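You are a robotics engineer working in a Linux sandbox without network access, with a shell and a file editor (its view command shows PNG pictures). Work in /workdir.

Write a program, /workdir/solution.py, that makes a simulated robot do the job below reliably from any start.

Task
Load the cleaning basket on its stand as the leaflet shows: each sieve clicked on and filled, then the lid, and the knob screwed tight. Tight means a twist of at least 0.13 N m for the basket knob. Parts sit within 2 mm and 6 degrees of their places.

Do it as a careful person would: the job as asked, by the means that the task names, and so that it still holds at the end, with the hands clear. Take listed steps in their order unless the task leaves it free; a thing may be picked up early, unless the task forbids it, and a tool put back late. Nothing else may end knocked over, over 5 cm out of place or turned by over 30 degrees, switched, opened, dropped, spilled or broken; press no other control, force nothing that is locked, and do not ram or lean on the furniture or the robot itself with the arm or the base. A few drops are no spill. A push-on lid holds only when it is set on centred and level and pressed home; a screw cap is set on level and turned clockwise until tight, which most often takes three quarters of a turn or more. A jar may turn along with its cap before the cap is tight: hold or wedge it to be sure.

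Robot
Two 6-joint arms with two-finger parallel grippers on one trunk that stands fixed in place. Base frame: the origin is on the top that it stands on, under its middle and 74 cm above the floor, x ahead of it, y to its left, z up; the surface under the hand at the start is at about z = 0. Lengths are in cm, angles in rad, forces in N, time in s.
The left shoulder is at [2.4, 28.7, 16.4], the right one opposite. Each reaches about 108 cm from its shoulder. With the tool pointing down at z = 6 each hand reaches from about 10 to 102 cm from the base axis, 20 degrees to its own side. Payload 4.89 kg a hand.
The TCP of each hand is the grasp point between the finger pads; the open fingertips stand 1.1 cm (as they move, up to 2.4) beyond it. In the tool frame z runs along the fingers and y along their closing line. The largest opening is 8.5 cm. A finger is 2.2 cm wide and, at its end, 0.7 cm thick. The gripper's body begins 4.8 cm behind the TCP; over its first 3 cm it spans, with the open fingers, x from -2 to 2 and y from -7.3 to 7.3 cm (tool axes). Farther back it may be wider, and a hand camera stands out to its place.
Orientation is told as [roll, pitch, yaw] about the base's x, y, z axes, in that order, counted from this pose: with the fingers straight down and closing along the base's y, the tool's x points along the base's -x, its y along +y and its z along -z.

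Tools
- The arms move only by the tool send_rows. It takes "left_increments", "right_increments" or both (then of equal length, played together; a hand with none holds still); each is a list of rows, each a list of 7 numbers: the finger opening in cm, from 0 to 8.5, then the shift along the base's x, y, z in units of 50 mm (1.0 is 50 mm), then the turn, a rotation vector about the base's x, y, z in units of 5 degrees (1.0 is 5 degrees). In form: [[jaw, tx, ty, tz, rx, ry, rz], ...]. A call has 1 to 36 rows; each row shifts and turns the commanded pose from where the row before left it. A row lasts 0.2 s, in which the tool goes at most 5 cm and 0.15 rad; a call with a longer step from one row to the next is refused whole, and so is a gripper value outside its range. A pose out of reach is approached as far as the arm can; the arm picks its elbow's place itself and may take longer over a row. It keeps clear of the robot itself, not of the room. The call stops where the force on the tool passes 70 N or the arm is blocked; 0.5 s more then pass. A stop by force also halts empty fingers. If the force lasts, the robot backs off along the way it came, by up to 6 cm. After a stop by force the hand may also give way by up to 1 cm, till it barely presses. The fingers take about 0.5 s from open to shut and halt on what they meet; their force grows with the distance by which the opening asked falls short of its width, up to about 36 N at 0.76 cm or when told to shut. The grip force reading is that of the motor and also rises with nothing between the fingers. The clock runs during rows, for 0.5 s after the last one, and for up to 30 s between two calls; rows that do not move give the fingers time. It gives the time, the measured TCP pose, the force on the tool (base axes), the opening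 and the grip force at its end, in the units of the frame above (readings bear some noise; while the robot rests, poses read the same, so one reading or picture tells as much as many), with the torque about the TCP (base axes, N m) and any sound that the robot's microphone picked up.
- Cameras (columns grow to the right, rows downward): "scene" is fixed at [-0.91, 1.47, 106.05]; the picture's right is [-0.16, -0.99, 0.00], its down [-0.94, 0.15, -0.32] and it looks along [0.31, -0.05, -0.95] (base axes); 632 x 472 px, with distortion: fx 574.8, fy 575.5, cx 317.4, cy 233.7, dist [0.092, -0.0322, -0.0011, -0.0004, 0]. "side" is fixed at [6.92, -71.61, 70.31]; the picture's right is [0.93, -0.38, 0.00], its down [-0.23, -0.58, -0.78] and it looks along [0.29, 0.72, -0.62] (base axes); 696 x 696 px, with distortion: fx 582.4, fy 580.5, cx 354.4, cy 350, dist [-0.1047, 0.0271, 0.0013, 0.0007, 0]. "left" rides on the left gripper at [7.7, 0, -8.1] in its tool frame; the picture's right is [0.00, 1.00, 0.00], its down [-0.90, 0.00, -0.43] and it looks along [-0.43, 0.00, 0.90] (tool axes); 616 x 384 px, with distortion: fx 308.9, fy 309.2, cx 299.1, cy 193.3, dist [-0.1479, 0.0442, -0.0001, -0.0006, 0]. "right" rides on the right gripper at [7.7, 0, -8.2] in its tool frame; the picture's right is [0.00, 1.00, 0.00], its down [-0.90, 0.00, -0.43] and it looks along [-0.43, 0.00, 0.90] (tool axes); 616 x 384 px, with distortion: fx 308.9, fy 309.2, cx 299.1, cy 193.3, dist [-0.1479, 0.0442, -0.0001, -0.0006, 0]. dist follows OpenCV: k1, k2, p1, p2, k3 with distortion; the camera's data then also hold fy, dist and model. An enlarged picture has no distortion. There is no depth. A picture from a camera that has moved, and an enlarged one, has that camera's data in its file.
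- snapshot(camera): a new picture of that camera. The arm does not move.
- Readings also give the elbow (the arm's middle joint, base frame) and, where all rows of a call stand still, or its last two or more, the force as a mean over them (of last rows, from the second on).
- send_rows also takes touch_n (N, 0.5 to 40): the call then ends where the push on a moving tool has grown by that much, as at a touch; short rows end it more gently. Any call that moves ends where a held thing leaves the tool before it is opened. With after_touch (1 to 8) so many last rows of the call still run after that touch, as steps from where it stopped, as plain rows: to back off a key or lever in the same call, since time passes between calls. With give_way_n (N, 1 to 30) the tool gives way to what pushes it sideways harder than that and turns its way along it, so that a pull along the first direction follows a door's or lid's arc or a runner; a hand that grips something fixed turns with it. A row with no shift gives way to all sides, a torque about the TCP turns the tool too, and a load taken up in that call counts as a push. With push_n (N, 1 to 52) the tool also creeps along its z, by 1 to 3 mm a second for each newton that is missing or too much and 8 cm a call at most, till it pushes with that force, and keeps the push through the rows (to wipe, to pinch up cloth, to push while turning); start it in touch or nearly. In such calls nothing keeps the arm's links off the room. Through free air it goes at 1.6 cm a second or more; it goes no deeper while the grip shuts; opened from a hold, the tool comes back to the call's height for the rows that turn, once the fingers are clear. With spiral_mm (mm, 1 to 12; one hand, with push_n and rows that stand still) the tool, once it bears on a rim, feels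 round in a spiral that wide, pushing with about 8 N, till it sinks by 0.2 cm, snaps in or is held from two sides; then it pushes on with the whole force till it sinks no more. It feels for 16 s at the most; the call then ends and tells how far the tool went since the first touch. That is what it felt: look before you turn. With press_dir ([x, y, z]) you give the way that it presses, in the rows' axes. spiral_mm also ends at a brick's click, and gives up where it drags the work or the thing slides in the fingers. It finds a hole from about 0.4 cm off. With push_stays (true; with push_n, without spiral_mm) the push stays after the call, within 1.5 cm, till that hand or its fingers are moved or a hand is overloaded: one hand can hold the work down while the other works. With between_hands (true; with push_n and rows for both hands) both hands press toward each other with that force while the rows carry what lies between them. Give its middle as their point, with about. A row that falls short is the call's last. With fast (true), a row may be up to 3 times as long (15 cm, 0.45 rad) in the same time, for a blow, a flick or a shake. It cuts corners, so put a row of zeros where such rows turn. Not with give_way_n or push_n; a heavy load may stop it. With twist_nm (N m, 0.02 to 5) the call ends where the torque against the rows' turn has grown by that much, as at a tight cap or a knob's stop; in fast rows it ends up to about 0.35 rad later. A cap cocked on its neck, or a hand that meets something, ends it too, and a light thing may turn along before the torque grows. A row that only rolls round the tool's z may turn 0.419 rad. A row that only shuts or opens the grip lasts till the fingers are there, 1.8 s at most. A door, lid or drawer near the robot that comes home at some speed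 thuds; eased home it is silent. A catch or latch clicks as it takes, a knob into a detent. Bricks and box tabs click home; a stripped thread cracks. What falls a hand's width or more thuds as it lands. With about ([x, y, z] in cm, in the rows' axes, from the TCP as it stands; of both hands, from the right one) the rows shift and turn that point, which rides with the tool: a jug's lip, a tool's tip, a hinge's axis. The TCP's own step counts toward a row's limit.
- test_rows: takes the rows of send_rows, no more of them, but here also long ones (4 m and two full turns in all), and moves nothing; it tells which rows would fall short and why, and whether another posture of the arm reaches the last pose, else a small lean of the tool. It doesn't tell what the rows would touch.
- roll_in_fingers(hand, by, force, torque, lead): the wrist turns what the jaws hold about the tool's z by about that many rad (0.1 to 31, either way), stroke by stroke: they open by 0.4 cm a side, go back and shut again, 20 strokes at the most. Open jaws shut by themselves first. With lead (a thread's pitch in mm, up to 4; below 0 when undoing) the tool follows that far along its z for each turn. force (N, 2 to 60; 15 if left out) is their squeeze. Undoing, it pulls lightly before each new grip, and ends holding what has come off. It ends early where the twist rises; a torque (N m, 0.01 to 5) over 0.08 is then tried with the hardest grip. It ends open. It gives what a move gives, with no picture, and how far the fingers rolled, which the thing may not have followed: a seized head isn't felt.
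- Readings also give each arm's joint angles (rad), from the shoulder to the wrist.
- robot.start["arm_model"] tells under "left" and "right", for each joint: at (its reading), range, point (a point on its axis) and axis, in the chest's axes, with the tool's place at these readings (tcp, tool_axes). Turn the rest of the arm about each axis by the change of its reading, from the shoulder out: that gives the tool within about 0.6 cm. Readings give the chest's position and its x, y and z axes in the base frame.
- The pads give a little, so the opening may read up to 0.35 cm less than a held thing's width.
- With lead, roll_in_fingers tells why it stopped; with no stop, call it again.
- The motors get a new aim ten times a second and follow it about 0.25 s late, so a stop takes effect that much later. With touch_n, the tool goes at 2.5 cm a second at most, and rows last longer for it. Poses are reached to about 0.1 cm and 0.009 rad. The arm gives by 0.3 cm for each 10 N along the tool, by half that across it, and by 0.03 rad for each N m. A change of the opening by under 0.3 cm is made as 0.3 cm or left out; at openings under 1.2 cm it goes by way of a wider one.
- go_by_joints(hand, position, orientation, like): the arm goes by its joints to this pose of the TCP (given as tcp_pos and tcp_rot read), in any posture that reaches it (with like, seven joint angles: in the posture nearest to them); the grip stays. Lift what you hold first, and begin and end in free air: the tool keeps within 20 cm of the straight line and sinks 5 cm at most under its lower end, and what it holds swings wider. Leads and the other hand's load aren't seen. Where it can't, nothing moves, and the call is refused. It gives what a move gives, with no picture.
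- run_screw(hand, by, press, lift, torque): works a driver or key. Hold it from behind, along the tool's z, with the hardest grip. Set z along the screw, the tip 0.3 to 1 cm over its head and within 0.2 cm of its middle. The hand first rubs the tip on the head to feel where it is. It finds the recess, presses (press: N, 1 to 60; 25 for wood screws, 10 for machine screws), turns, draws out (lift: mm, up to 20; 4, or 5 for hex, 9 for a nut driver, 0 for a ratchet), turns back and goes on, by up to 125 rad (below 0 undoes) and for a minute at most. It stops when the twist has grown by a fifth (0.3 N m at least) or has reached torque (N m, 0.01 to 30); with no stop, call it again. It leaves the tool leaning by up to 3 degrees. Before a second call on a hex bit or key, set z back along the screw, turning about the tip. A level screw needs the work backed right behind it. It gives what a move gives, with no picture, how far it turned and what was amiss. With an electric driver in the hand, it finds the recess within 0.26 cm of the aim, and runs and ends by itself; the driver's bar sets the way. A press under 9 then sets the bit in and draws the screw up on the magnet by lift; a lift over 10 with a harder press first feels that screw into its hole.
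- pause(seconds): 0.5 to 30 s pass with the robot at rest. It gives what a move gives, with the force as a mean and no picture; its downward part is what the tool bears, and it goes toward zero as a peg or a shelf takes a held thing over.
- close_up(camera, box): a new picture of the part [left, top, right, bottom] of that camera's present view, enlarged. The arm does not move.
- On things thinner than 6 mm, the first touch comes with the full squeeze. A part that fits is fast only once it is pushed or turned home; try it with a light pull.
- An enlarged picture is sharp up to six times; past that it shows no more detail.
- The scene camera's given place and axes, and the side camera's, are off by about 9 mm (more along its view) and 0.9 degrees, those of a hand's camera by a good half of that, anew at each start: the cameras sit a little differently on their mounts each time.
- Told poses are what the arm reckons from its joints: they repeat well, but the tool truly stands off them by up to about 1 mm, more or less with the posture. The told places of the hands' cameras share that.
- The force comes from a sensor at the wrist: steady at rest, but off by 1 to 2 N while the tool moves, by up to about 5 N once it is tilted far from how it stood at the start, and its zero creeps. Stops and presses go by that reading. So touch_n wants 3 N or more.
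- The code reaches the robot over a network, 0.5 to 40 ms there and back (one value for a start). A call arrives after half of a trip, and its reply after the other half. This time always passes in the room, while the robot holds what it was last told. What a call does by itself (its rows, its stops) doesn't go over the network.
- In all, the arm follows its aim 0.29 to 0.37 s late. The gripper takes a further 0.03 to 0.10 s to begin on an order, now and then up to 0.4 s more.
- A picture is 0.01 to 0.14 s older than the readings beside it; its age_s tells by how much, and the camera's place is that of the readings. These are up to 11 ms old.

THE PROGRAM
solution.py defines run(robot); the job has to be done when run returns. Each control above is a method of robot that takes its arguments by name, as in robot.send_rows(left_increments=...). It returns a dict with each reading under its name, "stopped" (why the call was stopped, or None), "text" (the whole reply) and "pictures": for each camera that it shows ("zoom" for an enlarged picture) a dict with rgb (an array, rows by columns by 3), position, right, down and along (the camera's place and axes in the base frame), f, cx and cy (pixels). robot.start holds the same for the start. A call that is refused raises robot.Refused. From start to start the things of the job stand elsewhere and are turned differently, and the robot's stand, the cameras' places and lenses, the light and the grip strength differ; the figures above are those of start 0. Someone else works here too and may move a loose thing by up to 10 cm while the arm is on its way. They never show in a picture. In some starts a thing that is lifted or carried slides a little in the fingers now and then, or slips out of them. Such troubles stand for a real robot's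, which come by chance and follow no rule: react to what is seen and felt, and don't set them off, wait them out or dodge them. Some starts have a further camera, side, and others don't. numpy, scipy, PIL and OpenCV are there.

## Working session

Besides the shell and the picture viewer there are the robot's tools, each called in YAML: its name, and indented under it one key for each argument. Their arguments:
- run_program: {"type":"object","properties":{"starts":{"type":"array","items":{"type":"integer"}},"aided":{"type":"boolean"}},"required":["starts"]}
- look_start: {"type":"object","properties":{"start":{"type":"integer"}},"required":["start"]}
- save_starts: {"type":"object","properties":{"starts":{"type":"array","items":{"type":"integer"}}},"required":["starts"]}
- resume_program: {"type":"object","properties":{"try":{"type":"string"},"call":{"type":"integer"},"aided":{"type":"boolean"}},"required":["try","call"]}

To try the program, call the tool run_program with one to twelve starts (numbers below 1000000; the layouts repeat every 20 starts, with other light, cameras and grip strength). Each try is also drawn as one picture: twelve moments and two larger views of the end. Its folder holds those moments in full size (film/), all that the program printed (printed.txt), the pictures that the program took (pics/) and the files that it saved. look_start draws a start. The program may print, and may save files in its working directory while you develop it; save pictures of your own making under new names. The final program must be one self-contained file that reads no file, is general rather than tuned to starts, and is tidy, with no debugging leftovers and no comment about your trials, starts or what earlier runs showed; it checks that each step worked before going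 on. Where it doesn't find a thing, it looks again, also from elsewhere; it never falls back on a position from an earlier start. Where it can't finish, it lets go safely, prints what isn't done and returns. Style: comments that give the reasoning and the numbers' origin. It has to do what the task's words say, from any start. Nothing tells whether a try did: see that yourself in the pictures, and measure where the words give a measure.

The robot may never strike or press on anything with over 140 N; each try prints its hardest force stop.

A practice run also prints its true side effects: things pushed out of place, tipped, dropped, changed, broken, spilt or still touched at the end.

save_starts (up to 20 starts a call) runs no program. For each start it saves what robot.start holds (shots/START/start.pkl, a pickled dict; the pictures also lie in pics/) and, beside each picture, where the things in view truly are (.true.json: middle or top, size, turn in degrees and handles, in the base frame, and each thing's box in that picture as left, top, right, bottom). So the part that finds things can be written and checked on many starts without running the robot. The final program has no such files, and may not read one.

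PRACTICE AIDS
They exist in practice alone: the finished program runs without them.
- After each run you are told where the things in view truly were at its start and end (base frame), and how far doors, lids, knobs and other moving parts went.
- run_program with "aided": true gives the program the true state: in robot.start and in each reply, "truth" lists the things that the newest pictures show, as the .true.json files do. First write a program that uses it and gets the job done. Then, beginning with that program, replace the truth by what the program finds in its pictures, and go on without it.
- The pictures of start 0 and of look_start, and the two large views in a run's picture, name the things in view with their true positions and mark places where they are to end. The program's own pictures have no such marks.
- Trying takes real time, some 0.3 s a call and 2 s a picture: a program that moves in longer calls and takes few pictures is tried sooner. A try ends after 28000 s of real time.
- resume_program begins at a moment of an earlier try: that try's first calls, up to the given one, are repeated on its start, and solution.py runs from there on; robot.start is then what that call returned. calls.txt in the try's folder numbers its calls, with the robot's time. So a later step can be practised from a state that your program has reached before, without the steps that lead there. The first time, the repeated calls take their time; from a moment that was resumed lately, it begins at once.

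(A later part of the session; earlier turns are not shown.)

```bash
cd /workdir && cat src/d_view.py src/e_find.py
```

```text
# ------------------------------------------------------------------ pictures

class View:
    """A picture together with the pose and lens of the camera that took it."""

    def __init__(self, picture, origin, axes, tool):
        # The square root evens out the contrast of dim and of bright edges.
        self.rgb = np.asarray(picture['rgb'])
        self.img = cv2.GaussianBlur(16 * np.sqrt(self.rgb.astype(np.float32)), (0, 0), 0.9)
        self.origin, self.axes = origin, axes
        self.tool = tool  # TCP, tool axes and opening of the hand that carries the camera
        self.screens = []  # middles of the sieves' floors and rims that may hide something
        self.focal = np.array([picture['f'], picture.get('fy') or picture['f']], float)
        self.centre = np.array([picture['cx'], picture['cy']], float)
        dist = picture.get('dist')
        self.dist = np.zeros(5) if dist is None else np.asarray(dist, float)
        self.size = np.array(self.rgb.shape[1::-1], float)

    def project(self, points):
        """Pixel places of points; what is far outside the view lands outside."""
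        local = (points - self.origin) @ self.axes.T
        depth = np.maximum(local[..., 2], 0.1)
        x, y = local[..., 0] / depth, local[..., 1] / depth
        k1, k2, p1, p2, k3 = self.dist
        r2 = np.minimum(x * x + y * y, 2.5)
        gain = 1 + r2 * (k1 + r2 * (k2 + r2 * k3))
        return np.stack([x * gain + 2 * p1 * x * y + p2 * (r2 + 2 * x * x),
                         y * gain + 2 * p2 * x * y + p1 * (r2 + 2 * y * y)],
                        -1) * self.focal + self.centre

    def scale(self, point):
        """Pixels per cm at a point."""
        return self.focal[0] / max((point - self.origin) @ self.axes[2], 1.0)

    def sees(self, points):
        """Which points lie in the picture, and not behind a finger or the basket."""
        pixels = self.project(points)
        seen = np.all((pixels > 2) & (pixels < self.size - 3), -1)
        for middle in self.screens:
            t = (middle[2] - points[..., 2:]) / (self.origin[2] - points[..., 2:])
            crossing = points + t * (self.origin - points)
            seen &= (t[..., 0] < 0) | (np.linalg.norm(crossing - middle, axis=-1) > RED.radius)
        tcp, axes, opening = self.tool
        eye, ray = (self.origin - tcp) @ axes, (points - self.origin) @ axes
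        # The fingers fill |x| < 1.1 and |y| > opening / 2 of the tool frame.
        # Find where the line of sight first gets into both.
        t = np.maximum((eye[0] - 1.15) / np.maximum(-ray[..., 0], 1e-6),
                       (opening / 2 - 0.08) / np.maximum(np.abs(ray[..., 1]), 1e-6))
        hit = eye + t[..., None] * ray
        behind = (t < 1) & (hit[..., 2] < tip_reach(opening) + 0.1)
        return seen & ~(behind & ((hit[..., 0] > -1.15) | (hit[..., 2] < -1.5)))

    def sample(self, pixels, img=None):
        """Colours at pixel places given as rows by columns by 2."""
        return cv2.remap(self.img if img is None else img, pixels.astype(np.float32),
                         None, cv2.INTER_LINEAR, borderMode=cv2.BORDER_REPLICATE)

    def colour(self, points):
        """Median colour (0 to 255) of those of the points that are in sight."""
        points = points[self.sees(points)]
        if len(points) == 0:
            return np.zeros(3)
        return (np.median(self.sample(self.project(points)[None])[0], 0) / 16) ** 2

    def across(self, points, tangents):
        """Pixel places of points on a curve, and the curve's normals there."""
        pixels = self.project(points)
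        along = self.project(points + 0.01 * tangents) - pixels
        along /= np.linalg.norm(along, axis=-1, keepdims=True) + 1e-12
        return pixels, np.stack([along[..., 1], -along[..., 0]], -1)

    def edginess(self, points, tangents):
        """Near 1 where an edge runs right on the curve, 0 on blank or busy ground."""
        pixels, normal = self.across(points, tangents)
        step = max(1.0, 0.02 * self.scale(points.reshape(-1, 3).mean(0)))

        def rise(way, aside=0):
            middle = pixels + aside * step * normal
            return ((self.sample(middle + step * way) - self.sample(middle - step * way)) ** 2).sum(-1)

        over, along = rise(normal), rise(normal[..., ::-1] * [-1, 1])
        steepest = np.maximum(over, np.maximum(rise(normal, -1.5), rise(normal, 1.5)))
        return (over - along) / (steepest + along + 4 * GRAIN ** 2) * self.sees(points)

    def edges(self, points, tangents, width):
        """The best edge within about `width` of each point: places, normals, weights."""
        pixels, normal = self.across(points, tangents)
        sigma = max(1.2, width * self.scale(points.mean(0)))
        steps = np.arange(-int(2.5 * sigma) - 3, int(2.5 * sigma) + 4)
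        line = self.sample(pixels[:, None] + steps[:, None] * normal[:, None])
        rise = np.linalg.norm(line[:, 2:] - line[:, :-2], axis=-1)
        before, here, after = rise[:, :-2], rise[:, 1:-1], rise[:, 2:]
        steps = steps[2:-2]
        merit = ((here >= after) & (here > before)) * here ** 2 / (here ** 2 + 4 * GRAIN ** 2)
        merit = merit * np.exp(-0.5 * (steps / sigma) ** 2)
        best = np.arange(len(points)), merit.argmax(1)
        bend = np.minimum(before[best] - 2 * here[best] + after[best], -1e-6)
        shift = steps[best[1]] + np.clip(0.5 * (before[best] - after[best]) / bend, -0.5, 0.5)
        return pixels + shift[:, None] * normal, normal, merit[best] * self.sees(points)


GRAIN = 1.8  # slope (levels a pixel) that the pictures' grain alone can make


def outline(view, circles, base, lean):
    """Points and tangents on those arcs of a part's circles that face the view."""
    eye = (view.origin - base) @ turn(lean)
    facing = np.arctan2(eye[1], eye[0])
    points, tangents = [], []
    for radius, height, side in circles:
        count = int(np.clip(36 * np.sqrt(radius), 16, 90))
        if side == 'all':
            angles = facing + np.arange(count) * 2 * np.pi / count
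        else:
            angles = facing + np.linspace(-1.3, 1.3, count // 2) + (np.pi if side == 'far' else 0)
        points.append(radius * heading(angles) + height * UP)
        tangents.append(heading(angles + np.pi / 2))
    return np.concatenate(points), np.concatenate(tangents)


def edge_field(view, grid, pitch):
    """The edges of the picture laid onto a grid: cosine and sine of twice their angle."""
    finer = view.scale(grid.reshape(-1, 3).mean(0)) * pitch
    img = cv2.GaussianBlur(view.img, (0, 0), 0.5 * finer) if finer > 1.5 else view.img
    flat = view.sample(view.project(grid), img)
    gx, gy = (cv2.Sobel(flat, cv2.CV_32F, *order, scale=1 / 8) for order in ((0, 1), (1, 0)))
    # Measured against the steepest slope nearby, faint edges count as much as
    # strong ones, and each stays thin.
    steepest = cv2.dilate((gx * gx + gy * gy).sum(-1), np.ones((3, 3)))
    norm = view.sees(grid) / (steepest + (GRAIN * min(finer, 1.0)) ** 2)
    return [(part.sum(-1) * norm).astype(np.float32) for part in (gx * gx - gy * gy, 2 * gx * gy)]


def circle_score(view, circle, middle, tipped, cells, pitch):
    """How well a circle fits the picture at each place of a square grid in its plane."""
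    radius, height, side = circle
    rim = int(radius / pitch) + 3
    grid = middle + square(height * UP, cells + rim, pitch) @ tipped.T
    x, y = np.mgrid[-rim:rim + 1, -rim:rim + 1] * pitch
    angle = np.arctan2(y, x)
    ring = np.exp(-0.5 * ((np.hypot(x, y) - radius) / (0.5 * pitch)) ** 2)
    if side != 'all':
        ring *= (heading(angle) @ ((view.origin - middle) @ tipped)) * (1 if side == 'near' else -1) > 0
    return sum(cv2.filter2D(slopes, -1, (ring * wave(2 * angle) / ring.sum()).astype(np.float32))
               for slopes, wave in zip(edge_field(view, grid, pitch), (np.cos, np.sin)))[rim:-rim, rim:-rim]


def detect(views, circles, middle, half, pitch, least, lean=LEVEL):
    """Places within `half` of `middle`, in one plane with it, where a part with these
    circles shows: a list of (score, place), best first."""
    cells, tipped = int(half / pitch), turn(lean)
    shares = [np.sqrt(radius) * (1.0 if side == 'all' else 0.5) for radius, _, side in circles]
    score = sum(share * circle_score(view, circle, middle, tipped, cells, pitch)
                for circle, share in zip(circles, shares) for view in views) / sum(shares) / len(views)
    peak = score == maximum_filter(score, int(2.0 / pitch) | 1)
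    found = [(float(score[i, j]), middle + pitch * tipped @ [i - cells, j - cells, 0])
             for i, j in np.argwhere(peak & (score > least))]
    return sorted(found, key=lambda item: -item[0])


def fit(views, circles, base, slack, widths, lean=LEVEL):
    """Draw a part's circles onto the edges that lie within each of the widths in turn.

    `slack` tells how far x, y, z and the two leans may be from the guess.
    Returns the middle of the part's base, its lean and how well it matches."""
    guess = np.r_[base, lean[0], lean[1]]
    pose = guess.copy()

    def placed(pose, points):
        return points @ turn([pose[3], pose[4], 0]).T + pose[:3]

    def misses(pose):
        offs = [(((view.project(placed(pose, points)) - pixels) * normal).sum(1) / view.scale(base), weight)
                for view, points, _, pixels, normal, weight in drawn]
        # In units of 0.1 cm for one point, as neighbouring points err alike.
        return np.concatenate([weight * off / np.sqrt(1 + np.abs(off) / (0.4 * width)) / 0.1
                               for off, weight in offs] + [(pose - guess) / slack])

    for width in widths:
        drawn = []
        for view in views:
            points, tangents = outline(view, circles, pose[:3], [*pose[3:], 0])
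            tangents = tangents @ turn([*pose[3:], 0]).T
            drawn.append((view, points, tangents, *view.edges(placed(pose, points), tangents, width)))
        pose = least_squares(misses, pose, x_scale=slack, max_nfev=15).x
    match = np.mean([view.edginess(placed(pose, points)[None], tangents[None]).sum()
                     / max(view.sees(placed(pose, points)).sum(), len(points) / 2)
                     for view, points, tangents, *_ in drawn])
    return pose[:3], np.array([pose[3], pose[4], 0]), float(match)


def bearing_of(views, kind, base, lean):
    """How a part is turned about its axis."""
    angles = np.radians(np.arange(0, 360, 0.5))
    spins = turn(lean) @ turn(angles[:, None] * UP)
    points, tangents = (np.einsum('aij,nj->ani', spins, part) for part in kind.marks)
    points = points + base
    shown = sum(view.edginess(points, tangents) for view in views).sum(1).reshape(kind.folds, -1).sum(0)
    seen = sum(1 * view.sees(points) for view in views).sum(1).reshape(kind.folds, -1).sum(0)
    return float(angles[gaussian_filter1d(shown / np.maximum(seen, points.shape[1]), 2, mode='wrap').argmax()])


def measure(views, kind, near, half, depth, lean=LEVEL, tilt=0.1):
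    """The pose of a part that shows within `half` of a place, and within `depth`
    of its height and `tilt` of a lean.  Its size in a picture tells how far off it is."""
    sight = near + kind.height / 2 * UP - np.mean([view.origin for view in views], 0)
    # A small part has edges only 0.07 cm apart, which takes the finest grid.
    pitch = max(0.07 if kind.radius > 3 else 0.05 if half > 1 else 0.025, half / 60)
    # From one height to the next its outline grows by under half a cell.
    steps = int(np.ceil(depth / (min(0.013, 0.26 * pitch) * abs(sight[2]))))
    places = [found for rise in np.linspace(-depth, depth, 2 * steps + 1)
              for found in detect(views, kind.circles, near + sight * rise / sight[2], half, pitch, 0.05, lean)[:1]]
    places.sort(key=lambda found: -found[0])
    widths = min(pitch, 0.05) * np.array([1.2, 1.0, 0.7, 0.7])
    fits = [fit(views, kind.circles, place, (1, 1, depth, tilt, tilt), widths, lean) for _, place in places[:3]]
    base, lean, match = max(fits, key=lambda found: found[2], default=(near, lean, 0.0))
    return Thing(kind, base, lean, bearing_of(views, kind, base, lean) if kind.marks else 0.0, match)


def cast(view, points, height):
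    """Where the lines of sight to points cross a height, as x + iy."""
    rays = points - view.origin
    return (view.origin + rays * (height - view.origin[2]) / rays[:, 2:]) @ [1, 1j, 0]


def aslant(views, kind, middle, rise, taken):
    """The best match, at any lean up to 1 rad, for a part whose base lies within its
    radius of `middle`, up to `rise` higher, and not at one of the taken places."""
    pitch, cells, size = max(kind.circles)[0] / 18, 18, 47
    grids = np.array([square(middle + (z + kind.height / 2) * UP, size, pitch)
                      for z in np.arange(0, rise, 2 * pitch)])
    spectra = [fft2([np.dot([1, 1j], np.stack(edge_field(view, grid, pitch), 1)) for grid in grids])
               for view in views]
    inner = np.s_[:, size - cells:size + cells + 1, size - cells:size + cells + 1]
    bases = grids[inner] - kind.height / 2 * UP
    free = np.all([np.linalg.norm(bases - place, axis=-1) > 0.7 for place in [100 * UP, *taken]], 0)
    centre, found = grids[len(grids) // 2, size, size], []
    for ring in range(6):
        for angle in np.linspace(0, 2 * np.pi, max(6 * ring, 1), endpoint=False):
            lean, total = 0.2 * ring * heading(angle), 0
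            for view, spectrum in zip(views, spectra):
                # The part's outline as this view casts it onto a level grid.
                points, tangents = outline(view, kind.circles, centre, lean)
                points, ahead = (cast(view, centre + (part - kind.height / 2 * UP) @ turn(lean).T, centre[2])
                                 for part in (points, points + 0.01 * tangents))
                cell = np.round((points - centre @ [1, 1j, 0]) / pitch)
                kernel = np.zeros(spectrum.shape[1:], complex)
                np.add.at(kernel, (cell.real.astype(int), cell.imag.astype(int)),
                          -np.exp(2j * np.angle(ahead - points)) / len(points))
                total = total + spectrum * fft2(kernel).conj()
            score = ifft2(total).real[inner] * free
            base = bases.reshape(-1, 3)[score.argmax()] + kind.height / 2 * (UP - turn(lean) @ UP)
            found.append((score.max() / len(views), base, lean))
    return max(found, key=lambda item: item[0])


def strays(views, kind, middle, rise, taken):
    """Parts of a kind that lie anyhow within about 5 cm of a place, best match first."""
    tiles = square(middle, int(3.5 / kind.radius + 0.4), 2 * max(kind.circles)[0]).reshape(-1, 3)
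    found = sorted((aslant(views, kind, tile, rise, taken) for tile in tiles), key=lambda item: -item[0])
    things = []
    for score, base, lean in found[:3]:
        widths = kind.radius * np.array([0.06, 0.05, 0.04, 0.02])
        base, lean, _ = fit(views, kind.circles, base, (1, 1, 1, 0.3, 0.3), widths, lean)
        things.append(measure(views, kind, base, 0.3, 0.2, lean))
        trace('      stray', kind.name, score, things[-1].base, things[-1].lean, things[-1].match, [round(off_colour(view, things[-1]), 2) for view in views])
    return sorted((thing for thing in things if all(np.linalg.norm(thing.base - place) > 0.4 for place in taken)),
                  key=lambda thing: -thing.match)


def hue(view, thing, radius, height):
    """The colour on a circle about a thing's axis, less its brightness: log R/G, log B/G."""
    ring = (radius * heading(np.arange(40) * np.pi / 20) + height * UP) @ turn(thing.lean).T
    red, green, blue = np.log(view.colour(thing.base + ring) + 3)
    return np.array([red - green, blue - green])


def off_colour(view, thing):
    """How far a part's colour is from that of its kind."""
    return float(np.linalg.norm(hue(view, thing, *thing.kind.tint[:2]) - thing.kind.tint[2:]))


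def is_post(view, ring):
    """Whether what looks like a ring is an empty post of the board: of one colour
    throughout, and better matched by a post's edges."""
    if np.linalg.norm(hue(view, ring, *ring.kind.tint[:2]) - hue(view, ring, 0.6, 0.2)) > 0.15:
        return False
    sight = ring.base - view.origin
    shoulder = ring.base + sight * (POST_HEIGHT - ring.base[2]) / sight[2]
    return max(measure([view], post, shoulder, 1.1, 0.3).match for post in POSTS) > ring.match


def recognise(view, kinds, near, half, depth):
    """What, of these kinds, best matches the thing near a place; None for a bare post."""
    things = [measure([view], kind, near, half, depth, tilt=0.05) for kind in kinds]
    best = max(things, key=lambda thing: thing.match - 0.4 * off_colour(view, thing))
    trace('      recognise', near, [(t.kind.name[:6], round(t.match, 2), round(off_colour(view, t), 2)) for t in things], best.base)
    return None if best.kind in (CASE, BEZEL) and best.match > 0.35 and is_post(view, best) else best


def is_clear(views, thing, least):
    """Whether a measured part matches its kind in outline and colour.  Glare bleaches
    a colour by up to 0.5; the sieves' colours lie 0.9 and more apart."""
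    return thing.match > least and min(off_colour(view, thing) for view in views) < 0.52
```

```bash
cd /workdir && cat src/f_hand.py src/g_bench.py
```

```text
# ---------------------------------------------------------------------- arms

class Setback(Exception):
    """A step went wrong in a way that a fresh attempt may put right."""


class Rig:
    """The robot, its latest readings and what it has heard."""

    def __init__(self, robot):
        self.robot = robot
        self.readings = dict(robot.start)
        self.heard = ''

    def call(self, name, **arguments):
        reply = getattr(self.robot, name)(**arguments)
        self.readings.update(reply)
        self.heard += f" {reply.get('heard') or ''}"
        return reply


def told_pose(picture):
    """A camera's place and axes as told with its picture."""
    u, _, vt = np.linalg.svd(np.array([picture['right'], picture['down'], picture['along']], float))
    return np.array(picture['position'], float), u @ vt


class Hand:
    """One arm with its gripper and its camera."""

    STEP, TWIST = 4.5, 0.14  # per row; the robot allows 5 cm and 0.15 rad
    CRUISE = 16.0            # at this height the tips pass 2 cm over the full basket

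    def __init__(self, rig, side):
        self.rig, self.side = rig, side
        self.sign = 1 if side == 'left' else -1
        self.jaw = 8.5
        self.plain = rig.robot.start['pictures'][side]
        origin, axes = told_pose(self.plain)
        self.eye = (origin - self.pos) @ self.axes  # the camera in the tool frame
        self.eye_axes = axes @ self.axes
        self.stand = None  # each arm has its own small errors, so its own reckoning of it

    def read(self, name):
        return np.array(self.rig.readings[f'{self.side}_{name}'], float)

    @property
    def pos(self):
        return self.read('tcp_pos')

    @property
    def axes(self):
        return Rotation.from_euler('xyz', self.read('tcp_rot')).as_matrix() @ tool_axes(0)

    @property
    def pose(self):
        lean = lean_of(-self.axes[:, 2])
        back = turn(-lean) @ self.axes[:, 0]
        middle = self.easy_yaw(self.pos)
        return Pose(self.pos, middle + wrap(np.arctan2(-back[1], -back[0]) - middle), lean)

    @property
    def width(self):
        return float(self.read('grip_width'))

    def easy_yaw(self, place):
        """The yaw at which the wrist is mid-range: the bearing from the shoulder."""
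        return float(np.arctan2(place[1] - 28.7 * self.sign, max(place[0] - 2.4, 3.0)))

    def row(self, shift=LEVEL, twist=LEVEL):
        return [float(self.jaw), *(float(value) / 5 for value in shift),
                *(float(np.degrees(value)) / 5 for value in twist)]

    def rows(self, poses, step=STEP, twist=TWIST):
        """Rows that lead from the measured pose through the given ones."""
        rows = []
        for start, end in zip([self.pose, *poses], poses):
            leg = end.place - start.place
            first, last = np.r_[start.yaw, start.lean], np.r_[end.yaw, end.lean]
            count = int(np.ceil(max(np.linalg.norm(leg) / step, np.linalg.norm(last - first) / twist)))
            frames = [tool_axes(angles[0], angles[1:]) for angles in np.linspace(first, last, count + 1)]
            rows += [self.row(leg / count, Rotation.from_matrix(b @ a.T).as_rotvec())
                     for a, b in zip(frames, frames[1:])]
        return rows

    def send(self, rows, **options):
        for first in range(0, len(rows), 36):
            reply = self.rig.call('send_rows', **{f'{self.side}_increments': rows[first:first + 36]},
                                  **options)
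            if reply['stopped']:
                break
        return reply

    def reaches(self, poses):
        """Whether the arm can follow these poses; nothing moves."""
        reply = self.rig.robot.test_rows(**{f'{self.side}_increments': self.rows(poses, 30.0, 0.8)})
        return f'{self.side} hand would fall short' not in reply

    def go(self, *poses, step=STEP):
        """Move through free air, and come to rest so that a picture is sharp."""
        stopped = self.send(self.rows(poses, step) + [self.row()])['stopped']
        if not stopped and 0.3 < np.linalg.norm(self.pos - poses[-1].place) < 2.5:
            # Rows count from the commanded pose, which a push leaves deeper than the real one.
            stopped = self.send(self.rows(poses[-1:]) + [self.row()])['stopped']
        if stopped or np.linalg.norm(self.pos - poses[-1].place) > 0.6:
            raise Setback(f"the {self.side} hand did not arrive ({stopped or 'out of reach'})")

    def route(self, goal):
        """Poses that take the empty hand over everything to a goal.  It turns at a
        gate in the open, since near its own shoulder the arm cannot."""
        here = self.pose.above(self.CRUISE)
        if apart(here.place, goal.place) < 8 and not (here.leaning or goal.leaning):
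            return [here, goal.above(self.CRUISE), goal]
        gate = np.array([28.0, 10.0 * self.sign, max(self.CRUISE, min(here.place[2], goal.place[2]))])
        return [here, *([here.at(gate)] if here.leaning else []), goal.at(gate), goal.above(self.CRUISE), goal]

    def travel(self, goal):
        self.go(*self.route(goal))

    def settle(self, goal):
        """Work off the millimetre by which a move misses its goal."""
        for _ in range(3):
            miss = goal.place - self.pos
            if np.abs(miss).max() < 0.035:
                break
            self.send([self.row(0.7 * miss)])

    def feel(self, goal, step, force):
        """Move to a goal but stop at a touch; tells by how much it fell short."""
        stopped = self.send(self.rows([goal], step) + [self.row()], touch_n=force)['stopped']
        return float(np.linalg.norm(goal.place - self.pos)) if stopped else 0.0

    def grip(self, opening):
        self.jaw = opening
        self.send([self.row()] * 2)

    def view(self, picture):
        return View(picture, self.pos + self.axes @ self.eye, self.eye_axes @ self.axes.T,
                    (self.pos, self.axes, self.width))

    def look(self, place=None, half=None):
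        """A view from this hand's camera, enlarged to `half` about a place if given."""
        if place is not None:
            lens = self.view(self.plain)
            middle, reach = lens.project(place), half * lens.scale(place)
            low = np.clip(middle - reach, 0, lens.size - 8)
            high = np.clip(middle + reach, low + 8, lens.size)
            if np.max((high - low) / lens.size) < 0.9:
                box = [int(value) for value in (*low, *high)]
                return self.view(self.rig.call('close_up', camera=self.side, box=box)['pictures']['zoom'])
        return self.view(self.rig.call('snapshot', camera=self.side)['pictures'][self.side])

    def calibrate(self, guess):
        """Find how the camera really sits on the hand, and where the stand is.

        The stand is fixed, so it must come out at one place from every pose.
        Turning the hand brings out the camera's offset, and changing the height
        and the side its tilt.  Returns the bearing of the stand's screws."""
        sights = []
        self.travel(Pose(guess + 20 * UP))
        for offset, yaw in (((0, 0, 20), 0), ((3, 7, 14), 0), ((3, -7, 14), 0),
                            ((0, 0, 9), -1.2), ((0, 0, 9), 1.2), ((0, 0, 9), 0)):
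            self.go(Pose(guess + offset, yaw))
            view = self.look(guess + UP, 6.5 if sights else 8.0)
            stand = measure([view], STAND, guess, 2.0 if sights else 3.5, 1.8, 0.02)
            if stand.match > 0.5:
                sights.append((self.pos, self.axes, view.axes @ (stand.base - view.origin)))
                guess = at_height(stand.base, 0) if len(sights) == 1 else guess
            elif not sights:
                break
        if len(sights) < 5:
            raise Setback(f'the {self.side} camera did not make out the stand')

        def misses(x):
            axes = turn(x[3:6]) @ self.eye_axes
            off = [tcp + tool @ (self.eye + x[:3] + local @ axes) - at_height(x[6:], 0)
                   for tcp, tool, local in sights]
            # A sight is good to 0.03 cm; a mount is off by about 0.7 cm and 0.01 rad.
            return np.r_[np.concatenate(off) / 0.03, x[:3] / 0.7, x[3:6] / 0.01]

        x = least_squares(misses, np.r_[np.zeros(6), guess[:2]], loss='soft_l1').x
        trace('calibrated', self.side, x, np.abs(misses(x)[:-6].reshape(-1, 3)).max(0) * 0.03)
        self.eye, self.eye_axes = self.eye + x[:3], turn(x[3:6]) @ self.eye_axes
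        stand = measure([self.look(guess + UP, 6.5)], STAND, at_height(x[6:], 0), 0.5, 0.2)
        if stand.match < 0.5 or apart(stand.base, x[6:]) > 0.15:
            raise Setback(f'the {self.side} camera did not agree with itself')
        self.stand = at_height(x[6:], 0)
        return stand.bearing


# --------------------------------------------------------------------- bench

class Bench:
    """What is known of the table: its loose parts, its bare ground, and the basket."""

    CELL = 0.4
    # The stretch of table that the two arms can work on.
    GRID = np.stack([*np.meshgrid(np.arange(5, 55, CELL), np.arange(-45, 45, CELL), indexing='ij'),
                     np.zeros((125, 225))], -1)

    def __init__(self):
        self.loose = []
        self.bare = np.zeros(self.GRID.shape[:2], bool)
        self.basket = []  # the stand, then all that is on it

    @property
    def stand(self):
        return self.basket[0].base

    @property
    def top(self):
        return max(thing.base[2] + thing.kind.height for thing in self.basket)

    def under(self, thing, margin):
        """The cells that a thing covers."""
        return np.linalg.norm((self.GRID - thing.base)[..., :2], axis=-1) < thing.kind.radius + margin

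    def note(self, thing):
        """Take in a part that was seen; it replaces what was thought to lie there."""
        self.loose = [known for known in self.loose if apart(known.base, thing.base) > 1.5] + [thing]

    def forget(self, thing):
        self.loose = [known for known in self.loose if known is not thing]

    def survey(self, hand):
        """Note the parts and the bare ground that a hand sees from where it is."""
        wide = hand.look()
        flat = wide.sample(wide.project(self.GRID), cv2.GaussianBlur(wide.img, (0, 0), 0.8))
        # The table's own mottling stays under 17 levels from cell to cell.
        smooth = cv2.morphologyEx(flat, cv2.MORPH_GRADIENT, np.ones((3, 3))).max(-1) < 17
        self.bare = np.where(wide.sees(self.GRID), smooth, self.bare)
        middle = at_height(hand.pos + [8, 0, 0], 0)
        # Small parts lie on the table or on the posts of a board, 1.6 cm up.
        for kinds, height, depth in ((DISCS, 0.3, 0.5), (SMALL, 0.9, 1.1)):
            spots = [found for kind in kinds if kind is not YELLOW
                     for found in detect([wide], kind.circles, middle + height * UP, 30, 0.15, 0.24)]
            done = [thing.base for thing in self.loose]
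            for _, spot in sorted(spots, key=lambda found: -found[0]):
                if any(apart(spot, place) < 1.6 for place in done) or any(
                        apart(spot, thing.base) < 5.4 for thing in self.loose + self.basket
                        if thing.kind.radius > 4):
                    continue
                done.append(spot)
                thing = recognise(hand.look(spot + UP, kinds[0].radius + 1.3), kinds, spot, 1.2, depth)
                if thing and apart(thing.base, self.stand) > 5:
                    self.note(thing)
                    done.append(thing.base)
        trace('survey', hand.side, [(t.kind.name, t.base.round(1).tolist()) for t in self.loose])

    def free_spots(self, thing):
        """Places on the table with room for a part and the fingers, nearest first."""
        bare = self.bare.copy()
        for other in self.loose + self.basket:
            bare &= ~self.under(other, 0.5)
        room = distance_transform_edt(np.pad(bare, 1))[1:-1, 1:-1] * self.CELL
        spots = self.GRID[::4, ::4][room[::4, ::4] > max(thing.kind.radius + 0.8, 3.6)]
        # The hand needs 13 cm from the basket's axis, whichever way it is turned.
        return sorted((spot for spot in spots if apart(spot, self.stand) > 13.5),
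                      key=lambda spot: apart(spot, thing.base))

    def clearance(self, pose, opening, wanted):
        """The least gap between the hand at a pose and all but the wanted part."""
        posts = []  # upright cylinders: x, y, radius, top
        for thing in self.loose + self.basket:
            (x, y, z), kind = thing.base, thing.kind
            if thing is wanted:
                continue
            if kind in (RED, YELLOW, BLUE):
                posts += [(x + dx, y + dy, 0.4, z + 2.1) for dx, dy, _ in 5.3 * heading(np.arange(48) * np.pi / 24)]
                posts.append((x, y, 0.84, z + kind.height))
            elif kind in (STAND, LID):
                posts += [(x, y, kind.radius, z + (1.0 if kind is STAND else 0.3)), (x, y, 1.3, z + kind.height)]
            else:
                posts.append((x, y, kind.radius, z + kind.height))
        half, reach = opening / 2, tip_reach(opening)
        # The hand as balls in the tool frame: tips, fingers, links, body, camera.
        balls = np.array([(x, side * y, z, radius) for side in (1, -1) for x, y, z, radius in (
            (0.7, half + 0.35, reach - 0.4, 0.45), (-0.7, half + 0.35, reach - 0.4, 0.45),
            (0, half + 0.7, 0.3, 1.1), (0, half + 1.7, -2.2, 1.8), (0, 4.8, -6.3, 2.4),
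            (0, 0, -8.5, 3.9), (0, 0, -13, 4.2), (8.3, 0, -10, 3.2))])
        middles, posts = pose.place + balls[:, :3] @ pose.axes.T, np.array(posts)
        aside = np.linalg.norm(middles[:, None, :2] - posts[:, :2], axis=-1) - posts[:, 2]
        over = middles[:, None, 2] - posts[:, 3]
        return float((np.hypot(np.maximum(aside, 0), np.maximum(over, 0)) - balls[:, 3:]).min())
```

```bash
cd /workdir && cat src/h_grip.py dev.py
```

```text
# --------------------------------------------------------------------- grips

class Grip(NamedTuple):
    """One way to take a part."""
    yaw: float
    pitch: float  # lean about the closing line, the camera's side up
    width: float

    @property
    def opening(self):
        return self.width + 0.95

    def pose(self, thing):
        """The tool's pose for this grip."""
        tipped = thing.lean if thing.tilt > 0.06 else LEVEL  # less is the measure's own error
        pose = Pose(LEVEL, self.yaw, tipped + self.pitch * heading(self.yaw + np.pi / 2))
        # A leaning pad holds near its low corner, which then reaches little deeper.
        reach = tip_reach(self.width)
        tips = pose.axes @ [-0.7 * (self.pitch > 0), 0, reach]
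        place = thing.base + turn(tipped) @ UP * thing.kind.tips - tips
        lowest = min((pose.axes @ [x, y, reach])[2] for x in (-1.1, 1.1) for y in (-self.width / 2, self.width / 2))
        return pose.at(place).above(0.03 - lowest)  # and no corner goes into the table

    def serves(self, kind):
        """Whether the part can go straight into the basket in this grip."""
        return self.pitch == 0 and self.width == kind.width


def grips_for(thing):
    """All the grips that suit a part.  Near its own shoulder an arm can only reach
    the table with the tool leaning, and only at some yaws."""
    kind = thing.kind
    ways = [(yaw, kind.width) for yaw in np.arange(-2.4, 2.5, 0.3)]
    if kind is CASE:
        # Between its lugs the pads fit on its 3.2 cm ring within 0.35 rad of square.
        ways = [(thing.bearing + half_turns * np.pi + off, width) for half_turns in range(-3, 2)
                for off, width in ((np.pi / 2, kind.width), (0, 3.2), (-0.25, 3.2), (0.25, 3.2))]
    return [Grip(yaw, pitch, width) for yaw, width in ways if abs(yaw) < 2.5 for pitch in (0, 0.25, 0.45, 0.6)]


def bring(hand, thing, place, yaw, bearing=None):
    """The pose near a yaw that has the held part level at a place, and at a bearing
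    if one is given; and the part as it will then be."""
    pose = hand.pose
    spin = yaw - pose.yaw
    if bearing is not None:
        spin += wrap(bearing - thing.bearing - spin, 2 * np.pi / thing.kind.folds)
    change = turn(spin * UP) @ turn(-thing.lean if thing.tilt > 0.04 else LEVEL)
    lean = lean_of(change @ -hand.axes[:, 2])
    return (Pose(place + change @ (pose.place - thing.base), pose.yaw + spin,
                 lean if np.linalg.norm(lean) > 0.02 else LEVEL),
            Thing(thing.kind, place, LEVEL, thing.bearing + spin))


# ---- development hooks (not part of the final program)
import pickle, time, sys
_LOG=open('log.txt','w'); _N=[0]; _RIG=[None]
np.set_printoptions(precision=3,suppress=True,linewidth=200)
def trace(*a):
    t=_RIG[0].readings.get('t') if _RIG[0] else 0
    _LOG.write(f'{t:6.1f} '+' '.join(f'{x:.3f}' if isinstance(x,float) else str(x) for x in a)+'\n'); _LOG.flush()
_call=Rig.call
def _c(self,name,**k):
    _RIG[0]=self; r=_call(self,name,**k)
    if name=='send_rows':
        for s in('left','right'):
            if s+'_increments' in k:
                extra=[l[:170] for l in r['text'].split('\n') if l and not l.startswith(('left_','right_','chest','t:','left joints','right joints'))]
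                trace('   .',s[0],len(k[s+'_increments']),{a:b for a,b in k.items() if 'incr' not in a} or '',r[s+'_tcp_pos'],r[s+'_tcp_rot'],'F',r[s+'_contact_force'],'Tz',r[s+'_wrist_torque'][2],'w',r[s+'_grip_width'],r[s+'_grip_force'],extra or '')
    return r
Rig.call=_c
_vinit=View.__init__
def _v(self,picture,origin,axes,tool=None):
    _vinit(self,picture,origin,axes,tool); self.n=None
    if _RIG[0] is not None and any(picture is p for p in _RIG[0].readings.get('pictures',{}).values()) and picture is not getattr(_v,'last',None) and not any(picture is p for p in _RIG[0].robot.start['pictures'].values()):
        _v.last=picture; _N[0]+=1; self.n=_N[0]; f=sys._getframe(1); names=[]
        while f and len(names)<5: names.append(f.f_code.co_name); f=f.f_back
        names=[n for n in names if n not in('view','look','<listcomp>','<genexpr>')][:1]
        d={k:v for k,v in picture.items() if k!='rgb'}; d['jpg']=cv2.imencode('.jpg',picture['rgb'][...,::-1],[1,96,cv2.IMWRITE_JPEG_SAMPLING_FACTOR,cv2.IMWRITE_JPEG_SAMPLING_FACTOR_444])[1]
        pickle.dump(dict(pic=d,origin=origin,axes=axes,tool=tool,truth=_RIG[0].readings.get('truth'),tag=names[0],note=getattr(trace,'note',''),t=_RIG[0].readings.get('t')),open(f'v{_N[0]:03d}.pkl','wb'))
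        trace('   view',_N[0],names[0])
View.__init__=_v
```

```bash
cd /workdir && cat src/i_job.py
```

```text
# ----------------------------------------------------------------------- job

class Seat(NamedTuple):
    """Where a part goes in the basket."""
    offset: np.ndarray    # of its underside from the foot of the stand
    bearing: float        # how it is turned there; None for a plain round part
    yaw: float            # of the tool
    entry: float          # height, over the seat, of the pin, peg or ring that takes it
    slack: float          # how far over the seat it may be let go


class Unfinished(Exception):
    """A step failed in every attempt."""


class Job:
    HOVER = 6.0   # the hand looks from this far back, where the camera has the part in full view
    ATTEMPTS = 8

    def __init__(self, robot):
        self.rig = Rig(robot)
        self.left, self.right = Hand(self.rig, 'left'), Hand(self.rig, 'right')
        self.bench = Bench()
        self.busy = [self.left, self.right]  # hands that are not parked
        self.held = None                     # the part in the fingers, as last known
        self.top_kind = None
        self.looks = 0                       # attempts at the present step so far

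    # ---- keeping order

    def park(self, hand):
        hand.travel(Pose(np.array([36.0, 34.0 * hand.sign, 28.0])))
        self.busy.remove(hand)

    def use(self, hand):
        """One hand works at a time; the other waits at its side of the table."""
        for other in [other for other in self.busy if other is not hand]:
            self.park(other)
        self.busy = [hand]
        return hand

    def persist(self, what, step, *arguments):
        """Repeat a step until it has worked."""
        for self.looks in range(self.ATTEMPTS):
            try:
                trace('STEP', what, self.looks)
                return step(*arguments)
            except (Setback, self.rig.robot.Refused) as trouble:
                print(f'{what}: {trouble}')
                trace('SETBACK', what, trouble)
                self.let_go()
        raise Unfinished(what)

    def let_go(self):
        """Put down what is still held, and lift the hand clear."""
        for hand in self.busy:
            try:
                if self.held and hand.width > self.held.kind.width / 2:
                    self.set_aside(hand)
            except (Setback, self.rig.robot.Refused) as trouble:
                print(f'putting down the {self.held.kind.name}: {trouble}')
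            self.held = None
            hand.grip(max(hand.jaw, min(hand.width + 0.6, 8.5)))
            hand.send(hand.rows([hand.pose.above(hand.CRUISE)]) + [hand.row()])

    # ---- looking

    def overview(self, hand, number=0):
        """Go to one of the places from which this hand's camera covers its side."""
        x, y, yaw = ((20, 20, 0), (30, 8, 0.5), (30, 32, 0), (22, 8, -0.5))[number % 4]
        self.use(hand).jaw = 8.5
        hand.travel(Pose(np.array([x, y * hand.sign, 36.0]), yaw * hand.sign))

    def find_stand(self, hand):
        if self.bench.basket:
            self.use(hand).calibrate(self.bench.stand)
            return
        self.overview(hand, self.looks)
        spots = detect([hand.look()], STAND.circles, np.array([28.0, 0, 0]), 24, 0.15, 0.2)
        if not spots:
            raise Setback('no stand in sight')
        # Where the best match has failed twice, the next best gets its turn.
        bearing = hand.calibrate(spots[self.looks // 2 % len(spots)][1])
        self.bench.basket.append(Thing(STAND, hand.stand, LEVEL, bearing))

    def survey(self, hand, number=0):
        self.overview(hand, number)
        self.bench.survey(hand)

    def find(self, kind):
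        """A loose part of this kind.  If none is known, both hands look round."""
        hands = [self.left, self.right] if kind in DISCS else [self.right, self.left]
        for number in range(9):
            things = [thing for thing in self.bench.loose if thing.kind is kind]
            if things:
                # One that gave trouble is left for later, if there is another.
                things.sort(key=lambda thing: apart(thing.base, self.bench.stand))
                return things[self.looks // 2 % len(things)]
            if number < 8:
                self.survey(hands[number % 2], number // 2)
        raise Unfinished(f'finding the {kind.name}')

    # ---- taking

    def plan(self, thing):
        """The hand and the grip with which to take a part."""
        # With no yaw the camera is on the robot's side, away from the leaflet;
        # after a failure other yaws give other sights and footholds.
        wish = (0, 0, 0.9, -0.9)[self.looks % 4]
        costs = []
        for grip in grips_for(thing):
            gap = self.bench.clearance(grip.pose(thing), grip.opening, thing)
            if gap > 0:
                costs.append((0.3 * abs(grip.yaw - wish) + 2 * max(0, 1.0 - gap) + grip.pitch
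                              + 3 * (not grip.serves(thing.kind)), grip))
        hands = [self.left, self.right]
        for hand in hands if thing.base[1] > self.bench.stand[1] / 2 else hands[::-1]:
            self.use(hand)
            for _, grip in sorted(costs):
                pose = grip.pose(thing)
                hand.jaw = grip.opening
                # Tried 0.7 cm deeper than needed, so that a closer look can't spoil it.
                if hand.reaches(hand.route(pose.back(self.HOVER)) + [pose.back(-0.7)]):
                    trace('plan', hand.side, grip, thing.base, 'gap', self.bench.clearance(pose, grip.opening, thing))
                    return hand, grip
        self.bench.forget(thing)
        raise Setback(f'no grip reaches the {thing.kind.name}')

    def take(self, thing):
        """Grip a loose part; returns the hand and its grip."""
        kind, bench = thing.kind, self.bench
        hand, grip = self.plan(thing)
        hand.travel(grip.pose(thing).back(self.HOVER))
        # It may have been moved while the arm was on its way.
        bench.forget(thing)
        view = hand.look(thing.base + UP, kind.radius + 1.8)
        seen = recognise(view, DISCS if kind in DISCS else SMALL, thing.base, 1.6, 0.8)
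        if seen:
            bench.note(seen)
        spin = wrap(seen.bearing - thing.bearing, np.pi) if seen and kind is CASE else 0
        if not seen or seen.kind is not kind or apart(seen.base, thing.base) > 1.2 or abs(spin) > 0.3:
            raise Setback(f'the {kind.name} is not where it was')
        seen = measure([view], kind, seen.base, 0.3, 0.35, 0.2)
        bench.note(seen)
        grip = grip._replace(yaw=grip.yaw + spin)
        pose = grip.pose(seen)
        trace('seen', kind.name, seen.base, seen.lean, seen.bearing, seen.match)
        hand.go(pose.back(kind.height - kind.tips + 1.2))
        short = hand.feel(pose.back(0.5), 0.4, 5)
        short = short + 0.5 if short else hand.feel(pose, 0.12, 5)
        if short > 0.3:
            raise Setback(f'the fingers met something above the {kind.name}')
        hand.settle(pose.back(short + 0.05) if short else pose)
        bench.forget(seen)
        last = measure([hand.look(seen.base + UP / 2, kind.radius + 0.8)], kind, seen.base, 0.6, 0.2)
        trace('last', last.base - seen.base, last.lean, last.match)
        if last.match < 0.35 or apart(last.base, seen.base) > 0.35:
            raise Setback(f'the {kind.name} is not between the fingers')
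        hand.grip(0)
        if abs(hand.width - grip.width) > 0.25:
            raise Setback(f'the fingers closed to {hand.width:.1f} cm on the {kind.name}')
        if seen.base[2] < 0.4:
            bench.bare |= bench.under(seen, 1.2)
        self.held = seen
        return hand, grip

    def fetch(self, kind):
        """Get a part into a grip that serves, moving it into the open first if need be."""
        thing = self.find(kind)
        for _ in range(2):
            hand, grip = self.take(thing)
            if grip.serves(kind):
                return hand
            thing = self.set_aside(hand)
        raise Setback(f'no good grip on the {kind.name}')

    # ---- carrying

    def shift(self, hand, *places, yaw=None, bearing=None):
        """Carry the held part through places.  It is levelled and turned on the
        last leg if a yaw is given."""
        poses = [hand.pose.at(hand.pos + place - self.held.base) for place in places]
        moved = replace(self.held, base=places[-1])
        if yaw is not None:
            poses[-1], moved = bring(hand, self.held, places[-1], yaw, bearing)
        before = hand.pos
        try:
            hand.go(*poses, step=3.0)
        except Setback:
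            self.held = replace(self.held, base=self.held.base + hand.pos - before)
            raise
        self.held = moved

    def lift_off(self, height):
        """Places through which the held part gets up to a height.  From under the
        basket's overhang it is drawn out sideways first."""
        base, stand = self.held.base, self.bench.stand
        distance, needed = apart(base, stand), RED.radius + self.held.kind.radius + 0.5
        if len(self.bench.basket) > 1 and base[2] < 2 and distance < needed:
            out = at_height(stand + (base - stand) * needed / distance, base[2] + 0.4)
            return [base + 0.4 * UP, out, at_height(out, height)]
        return [at_height(base, max(height, base[2] + 1))]

    def in_fingers(self, hand):
        """Measure the held part anew, as it may have slid."""
        kind, guess = self.held.kind, self.held
        if hand.width < kind.width / 2:
            raise Setback(f'the {kind.name} slipped out')
        view = hand.look(guess.base + UP / 2, kind.radius + 1.3)
        seen = measure([view], kind, guess.base, 0.9, 0.7, 0.2)
        trace('in_fingers', kind.name, seen.base - guess.base, seen.lean, wrap(seen.bearing - guess.bearing, 2 * np.pi / kind.folds), seen.match, hand.width)
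        if seen.match < 0.35:
            raise Setback(f'the {kind.name} does not sit as it should in the fingers')
        if kind is CASE:
            seen.bearing = hand.pose.yaw + np.pi / 2  # the pads hold its lugs truer than a picture tells
        self.held = seen

    def lower(self, hand, place, entry, slack, yaw, bearing=None):
        """Let the held part down onto a seat, feeling the last of the way."""
        start, _ = bring(hand, self.held, place + (entry + 0.3) * UP, yaw, bearing)
        before = hand.pos - self.held.base
        short = hand.feel(start, 0.4, 5)
        if not short:
            hand.settle(start)
            # It is pressed 0.1 cm past its seat, which the arm's give takes up.
            short = hand.feel(start.at(start.place - (entry + 0.4) * UP), 0.12, 6) - 0.1
        else:
            short += entry + 0.3
        trace('lowered', self.held.kind.name, 'short', short, hand.read('contact_force'))
        self.held = Thing(self.held.kind, place + max(short, 0) * UP, LEVEL,
                          self.held.bearing if bearing is None else bearing)
        return short < slack

    def release(self, hand):
        """Open only a little, so as not to touch what is round it, and draw back."""
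        thing, self.held = self.held, None
        hand.grip(hand.width + 0.5)
        hand.go(hand.pose.back(self.HOVER))
        return thing

    def set_aside(self, hand):
        """Put the held part on a free spot of the table where an upright hand can take it."""
        low = max(5.0, self.bench.top + 0.6 if apart(self.held.base, self.bench.stand) < 6 else 0)
        self.shift(hand, *self.lift_off(low))
        tried = []
        for spot in self.bench.free_spots(self.held):
            if any(apart(spot, place) < 3 for place in tried):
                continue
            tried.append(spot)
            yaw = hand.pose.yaw
            there, _ = bring(hand, self.held, spot, yaw)
            upright = Pose(spot + 1.7 * UP)
            if not hand.reaches([there.above(hand.pos[2]), there.back(-0.7), there.back(self.HOVER),
                                 upright.back(self.HOVER), upright]):
                continue
            trace('spot', spot)
            height = max(self.held.base[2], self.passing_height(spot))
            self.shift(hand, at_height(self.held.base, height), at_height(spot, height), yaw=yaw)
            if self.lower(hand, spot, 0.4, 0.6, yaw):
                thing = replace(self.release(hand), base=spot)
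                self.bench.note(thing)
                return thing
            self.shift(hand, at_height(spot, height))
        raise Setback('no free spot on the table')

    def passing_height(self, goal):
        """How high the held part has to be on the straight way to a goal."""
        way = np.linspace(self.held.base, goal, 30)
        gap = min(apart(place, self.bench.stand) for place in way) - self.held.kind.radius
        return max(5.0, self.bench.top + 0.6) if gap < RED.radius + 1.5 else 5.0

    def put(self, hand, seat):
        """Carry the held part to the basket and lower it onto its seat."""
        kind, place = self.held.kind, hand.stand + seat.offset
        # It travels low, just over the other parts, and rises beside the basket.
        high = self.bench.top + 0.8
        way = self.lift_off(5.0 if apart(self.held.base, place) > 7 else high)
        distance, beside = apart(way[-1], hand.stand), RED.radius + kind.radius + 2.5
        if distance > beside:
            way.append(at_height(hand.stand + (way[-1] - hand.stand) * beside / distance, way[-1][2]))
        way.append(at_height(way[-1], max(high, way[-1][2])))
        self.shift(hand, *way, at_height(place, high), yaw=seat.yaw, bearing=seat.bearing)
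        for _ in range(3):
            self.in_fingers(hand)
            if self.lower(hand, place, seat.entry, seat.slack, hand.pose.yaw, seat.bearing):
                return
            self.shift(hand, at_height(place, high))
        raise Setback(f'the {kind.name} would not go onto its seat')

    # ---- the steps

    def inspect(self, hand, kind, seat):
        """The part as it lies at its seat, or None if it isn't there.  Looks from
        both sides tell its height as well as its place."""
        place, views = hand.stand + seat.offset, []
        hand.jaw = 8.5
        for side in (6, -6):
            pose = Pose(place + 9 * UP + side * heading(seat.yaw + np.pi / 2) - 2.5 * heading(seat.yaw + np.pi), seat.yaw)
            hand.go(pose) if apart(hand.pos, place) < 7 and not hand.pose.leaning else hand.travel(pose)
            views.append(hand.look(place + UP / 2, kind.radius + 1.5))
        thing = measure(views, kind, place + 0.2 * UP, 0.5, 0.4, 0.2)
        trace('inspect', kind.name, thing.base - place, thing.lean, thing.match, off_colour(views[0], thing),
              seat.bearing is not None and np.degrees(wrap(thing.bearing - seat.bearing, 2 * np.pi / kind.folds)))
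        return thing if thing.match > 0.35 else None

    def seated(self, hand, kind, seat):
        """Whether the part sits within the task's 2 mm and 6 degrees, less a margin."""
        thing = self.inspect(hand, kind, seat)
        if thing is None:
            return False
        turned = 0 if seat.bearing is None else wrap(thing.bearing - seat.bearing, 2 * np.pi / kind.folds)
        off = thing.base - hand.stand - seat.offset
        if np.hypot(*off[:2]) < 0.2 and abs(off[2]) < 0.27 and thing.tilt < 0.09 and abs(turned) < 0.12:
            self.bench.basket.append(thing)
            return True
        self.bench.note(thing)
        return False

    def load(self, kind, seat):
        if self.looks and self.seated(self.busy[0], kind, seat):
            return
        hand = self.fetch(kind)
        self.put(hand, seat)
        self.release(hand)
        if not self.seated(hand, kind, seat):
            raise Setback('it is not on its seat')

    def click(self, seat):
        """Press the top sieve home, with the fingers on its hub either side of its pin."""
        hand = self.busy[0]
        shoulder = Pose(hand.stand + seat.offset + (2.45 + tip_reach(1.25)) * UP, hand.pose.yaw)
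        if 'snap' not in self.rig.heard:
            hand.jaw = 2.6
            hand.go(shoulder.back(2.2))
            hand.grip(1.25)
            hand.go(shoulder.back(0.3))
            hand.settle(shoulder.back(0.3))
            hand.feel(shoulder.back(-0.4), 0.1, 4)
            # Push fits take up to 30 N.
            hand.send([hand.row()] * 10, push_n=min(35 + 5 * self.looks, 50))
            hand.jaw = 2.6
            hand.go(shoulder.back(4.0))
        if 'snap' not in self.rig.heard:
            raise Setback('no click was heard')
        self.bench.basket.pop()
        if not self.seated(hand, self.top_kind, seat):
            raise Setback('it is not on its seat')

    def screw(self, hand):
        """Turn the held knob down its thread until it is tight."""
        step, pitch = 0.4, 0.095
        hand.send([hand.row()] * 3, push_n=4)
        self.held = None
        middle = hand.easy_yaw(hand.stand)
        for _ in range(14):
            zero = float(hand.read('wrist_torque')[2])
            # One short, quick step to a call: under a slow twist the sieves creep round.
            while hand.pose.yaw - step > middle - 2.7:
                hand.send([hand.row(-pitch * step / (2 * np.pi) * UP, -step * UP)])
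                twist = float(hand.read('wrist_torque')[2]) - zero
                trace('twist', twist, zero)
                if twist > 0.17:
                    return
            hand.grip(KNOB.width + 0.8)
            deep = Pose(hand.stand + 12.75 * UP, hand.pose.yaw)
            hand.go(deep)
            hand.send([hand.row(twist=step * UP)] * int((middle + 2.7 - deep.yaw) / step) + [hand.row()])
            hand.settle(deep)
            hand.grip(0)
            if abs(hand.width - KNOB.width) > 0.25:
                raise Setback('the knob is not on its stud')
        raise Setback('the knob does not get tight')

    def close(self, start, home):
        hand = self.fetch(KNOB)
        self.put(hand, start)
        self.screw(hand)
        self.release(hand)
        if not self.seated(hand, KNOB, home):
            raise Setback('it is not down on the lid')

    def make_room(self):
        """Move small parts off from where the basket will leave no room for a hand."""
        for thing in list(self.bench.loose):
            if thing.kind in SMALL and apart(thing.base, self.bench.stand) < 11.5:
                self.set_aside(self.take(thing)[0])

    def work(self):
        for hand in (self.left, self.right):
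            self.persist('finding the stand', self.find_stand, hand)
            self.persist('looking round', self.survey, hand)
        self.persist('making room', self.make_room)
        screws = self.bench.basket[0].bearing
        for level, (sieve, part, floor, entry, slack) in enumerate(
                ((RED, CASE, 0.25, 1.15, 0.5), (YELLOW, BEZEL, 0.25, 0.95, 0.5), (BLUE, COVER, 0.3, 0.4, 0.65))):
            seat = Seat((2.2 + 2.3 * level) * UP, screws + 0.017 * (level + 1), 0.0, 0.85, 0.45)
            self.rig.heard, self.top_kind = '', sieve
            self.persist(f'setting on the {sieve.name}', self.load, sieve, seat)
            self.persist(f'clicking on the {sieve.name}', self.click, seat)
            first = self.bench.basket[-1].bearing
            for angle in first + THIRD * np.arange(3):
                offset = seat.offset + SEAT_RADIUS * heading(angle) + floor * UP
                self.persist(f'putting in a {part.name}', self.load, part,
                             Seat(offset, angle + np.pi / 2 if part.marks else None, wrap(angle, np.pi), entry, slack))
        self.persist('setting on the lid', self.load, LID, Seat(9.1 * UP, None, 0.0, 2.1, 0.5))
        self.persist('screwing on the knob', self.close, Seat(10.7 * UP, None, 0.0, 0.5, 0.25),
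                     Seat(10.2 * UP, None, 0.0, 0.0, 0.0))


def run(robot):
    job = Job(robot)
    try:
        job.work()
        print('The basket is loaded and its knob is tight.')
    except Unfinished as step:
        print(f'Not done: {step}, and the steps after it.')
    for hand in list(job.busy):
        try:
            job.park(hand)
        except (Setback, robot.Refused) as trouble:
            print(f'The {hand.side} hand is not parked: {trouble}')
```

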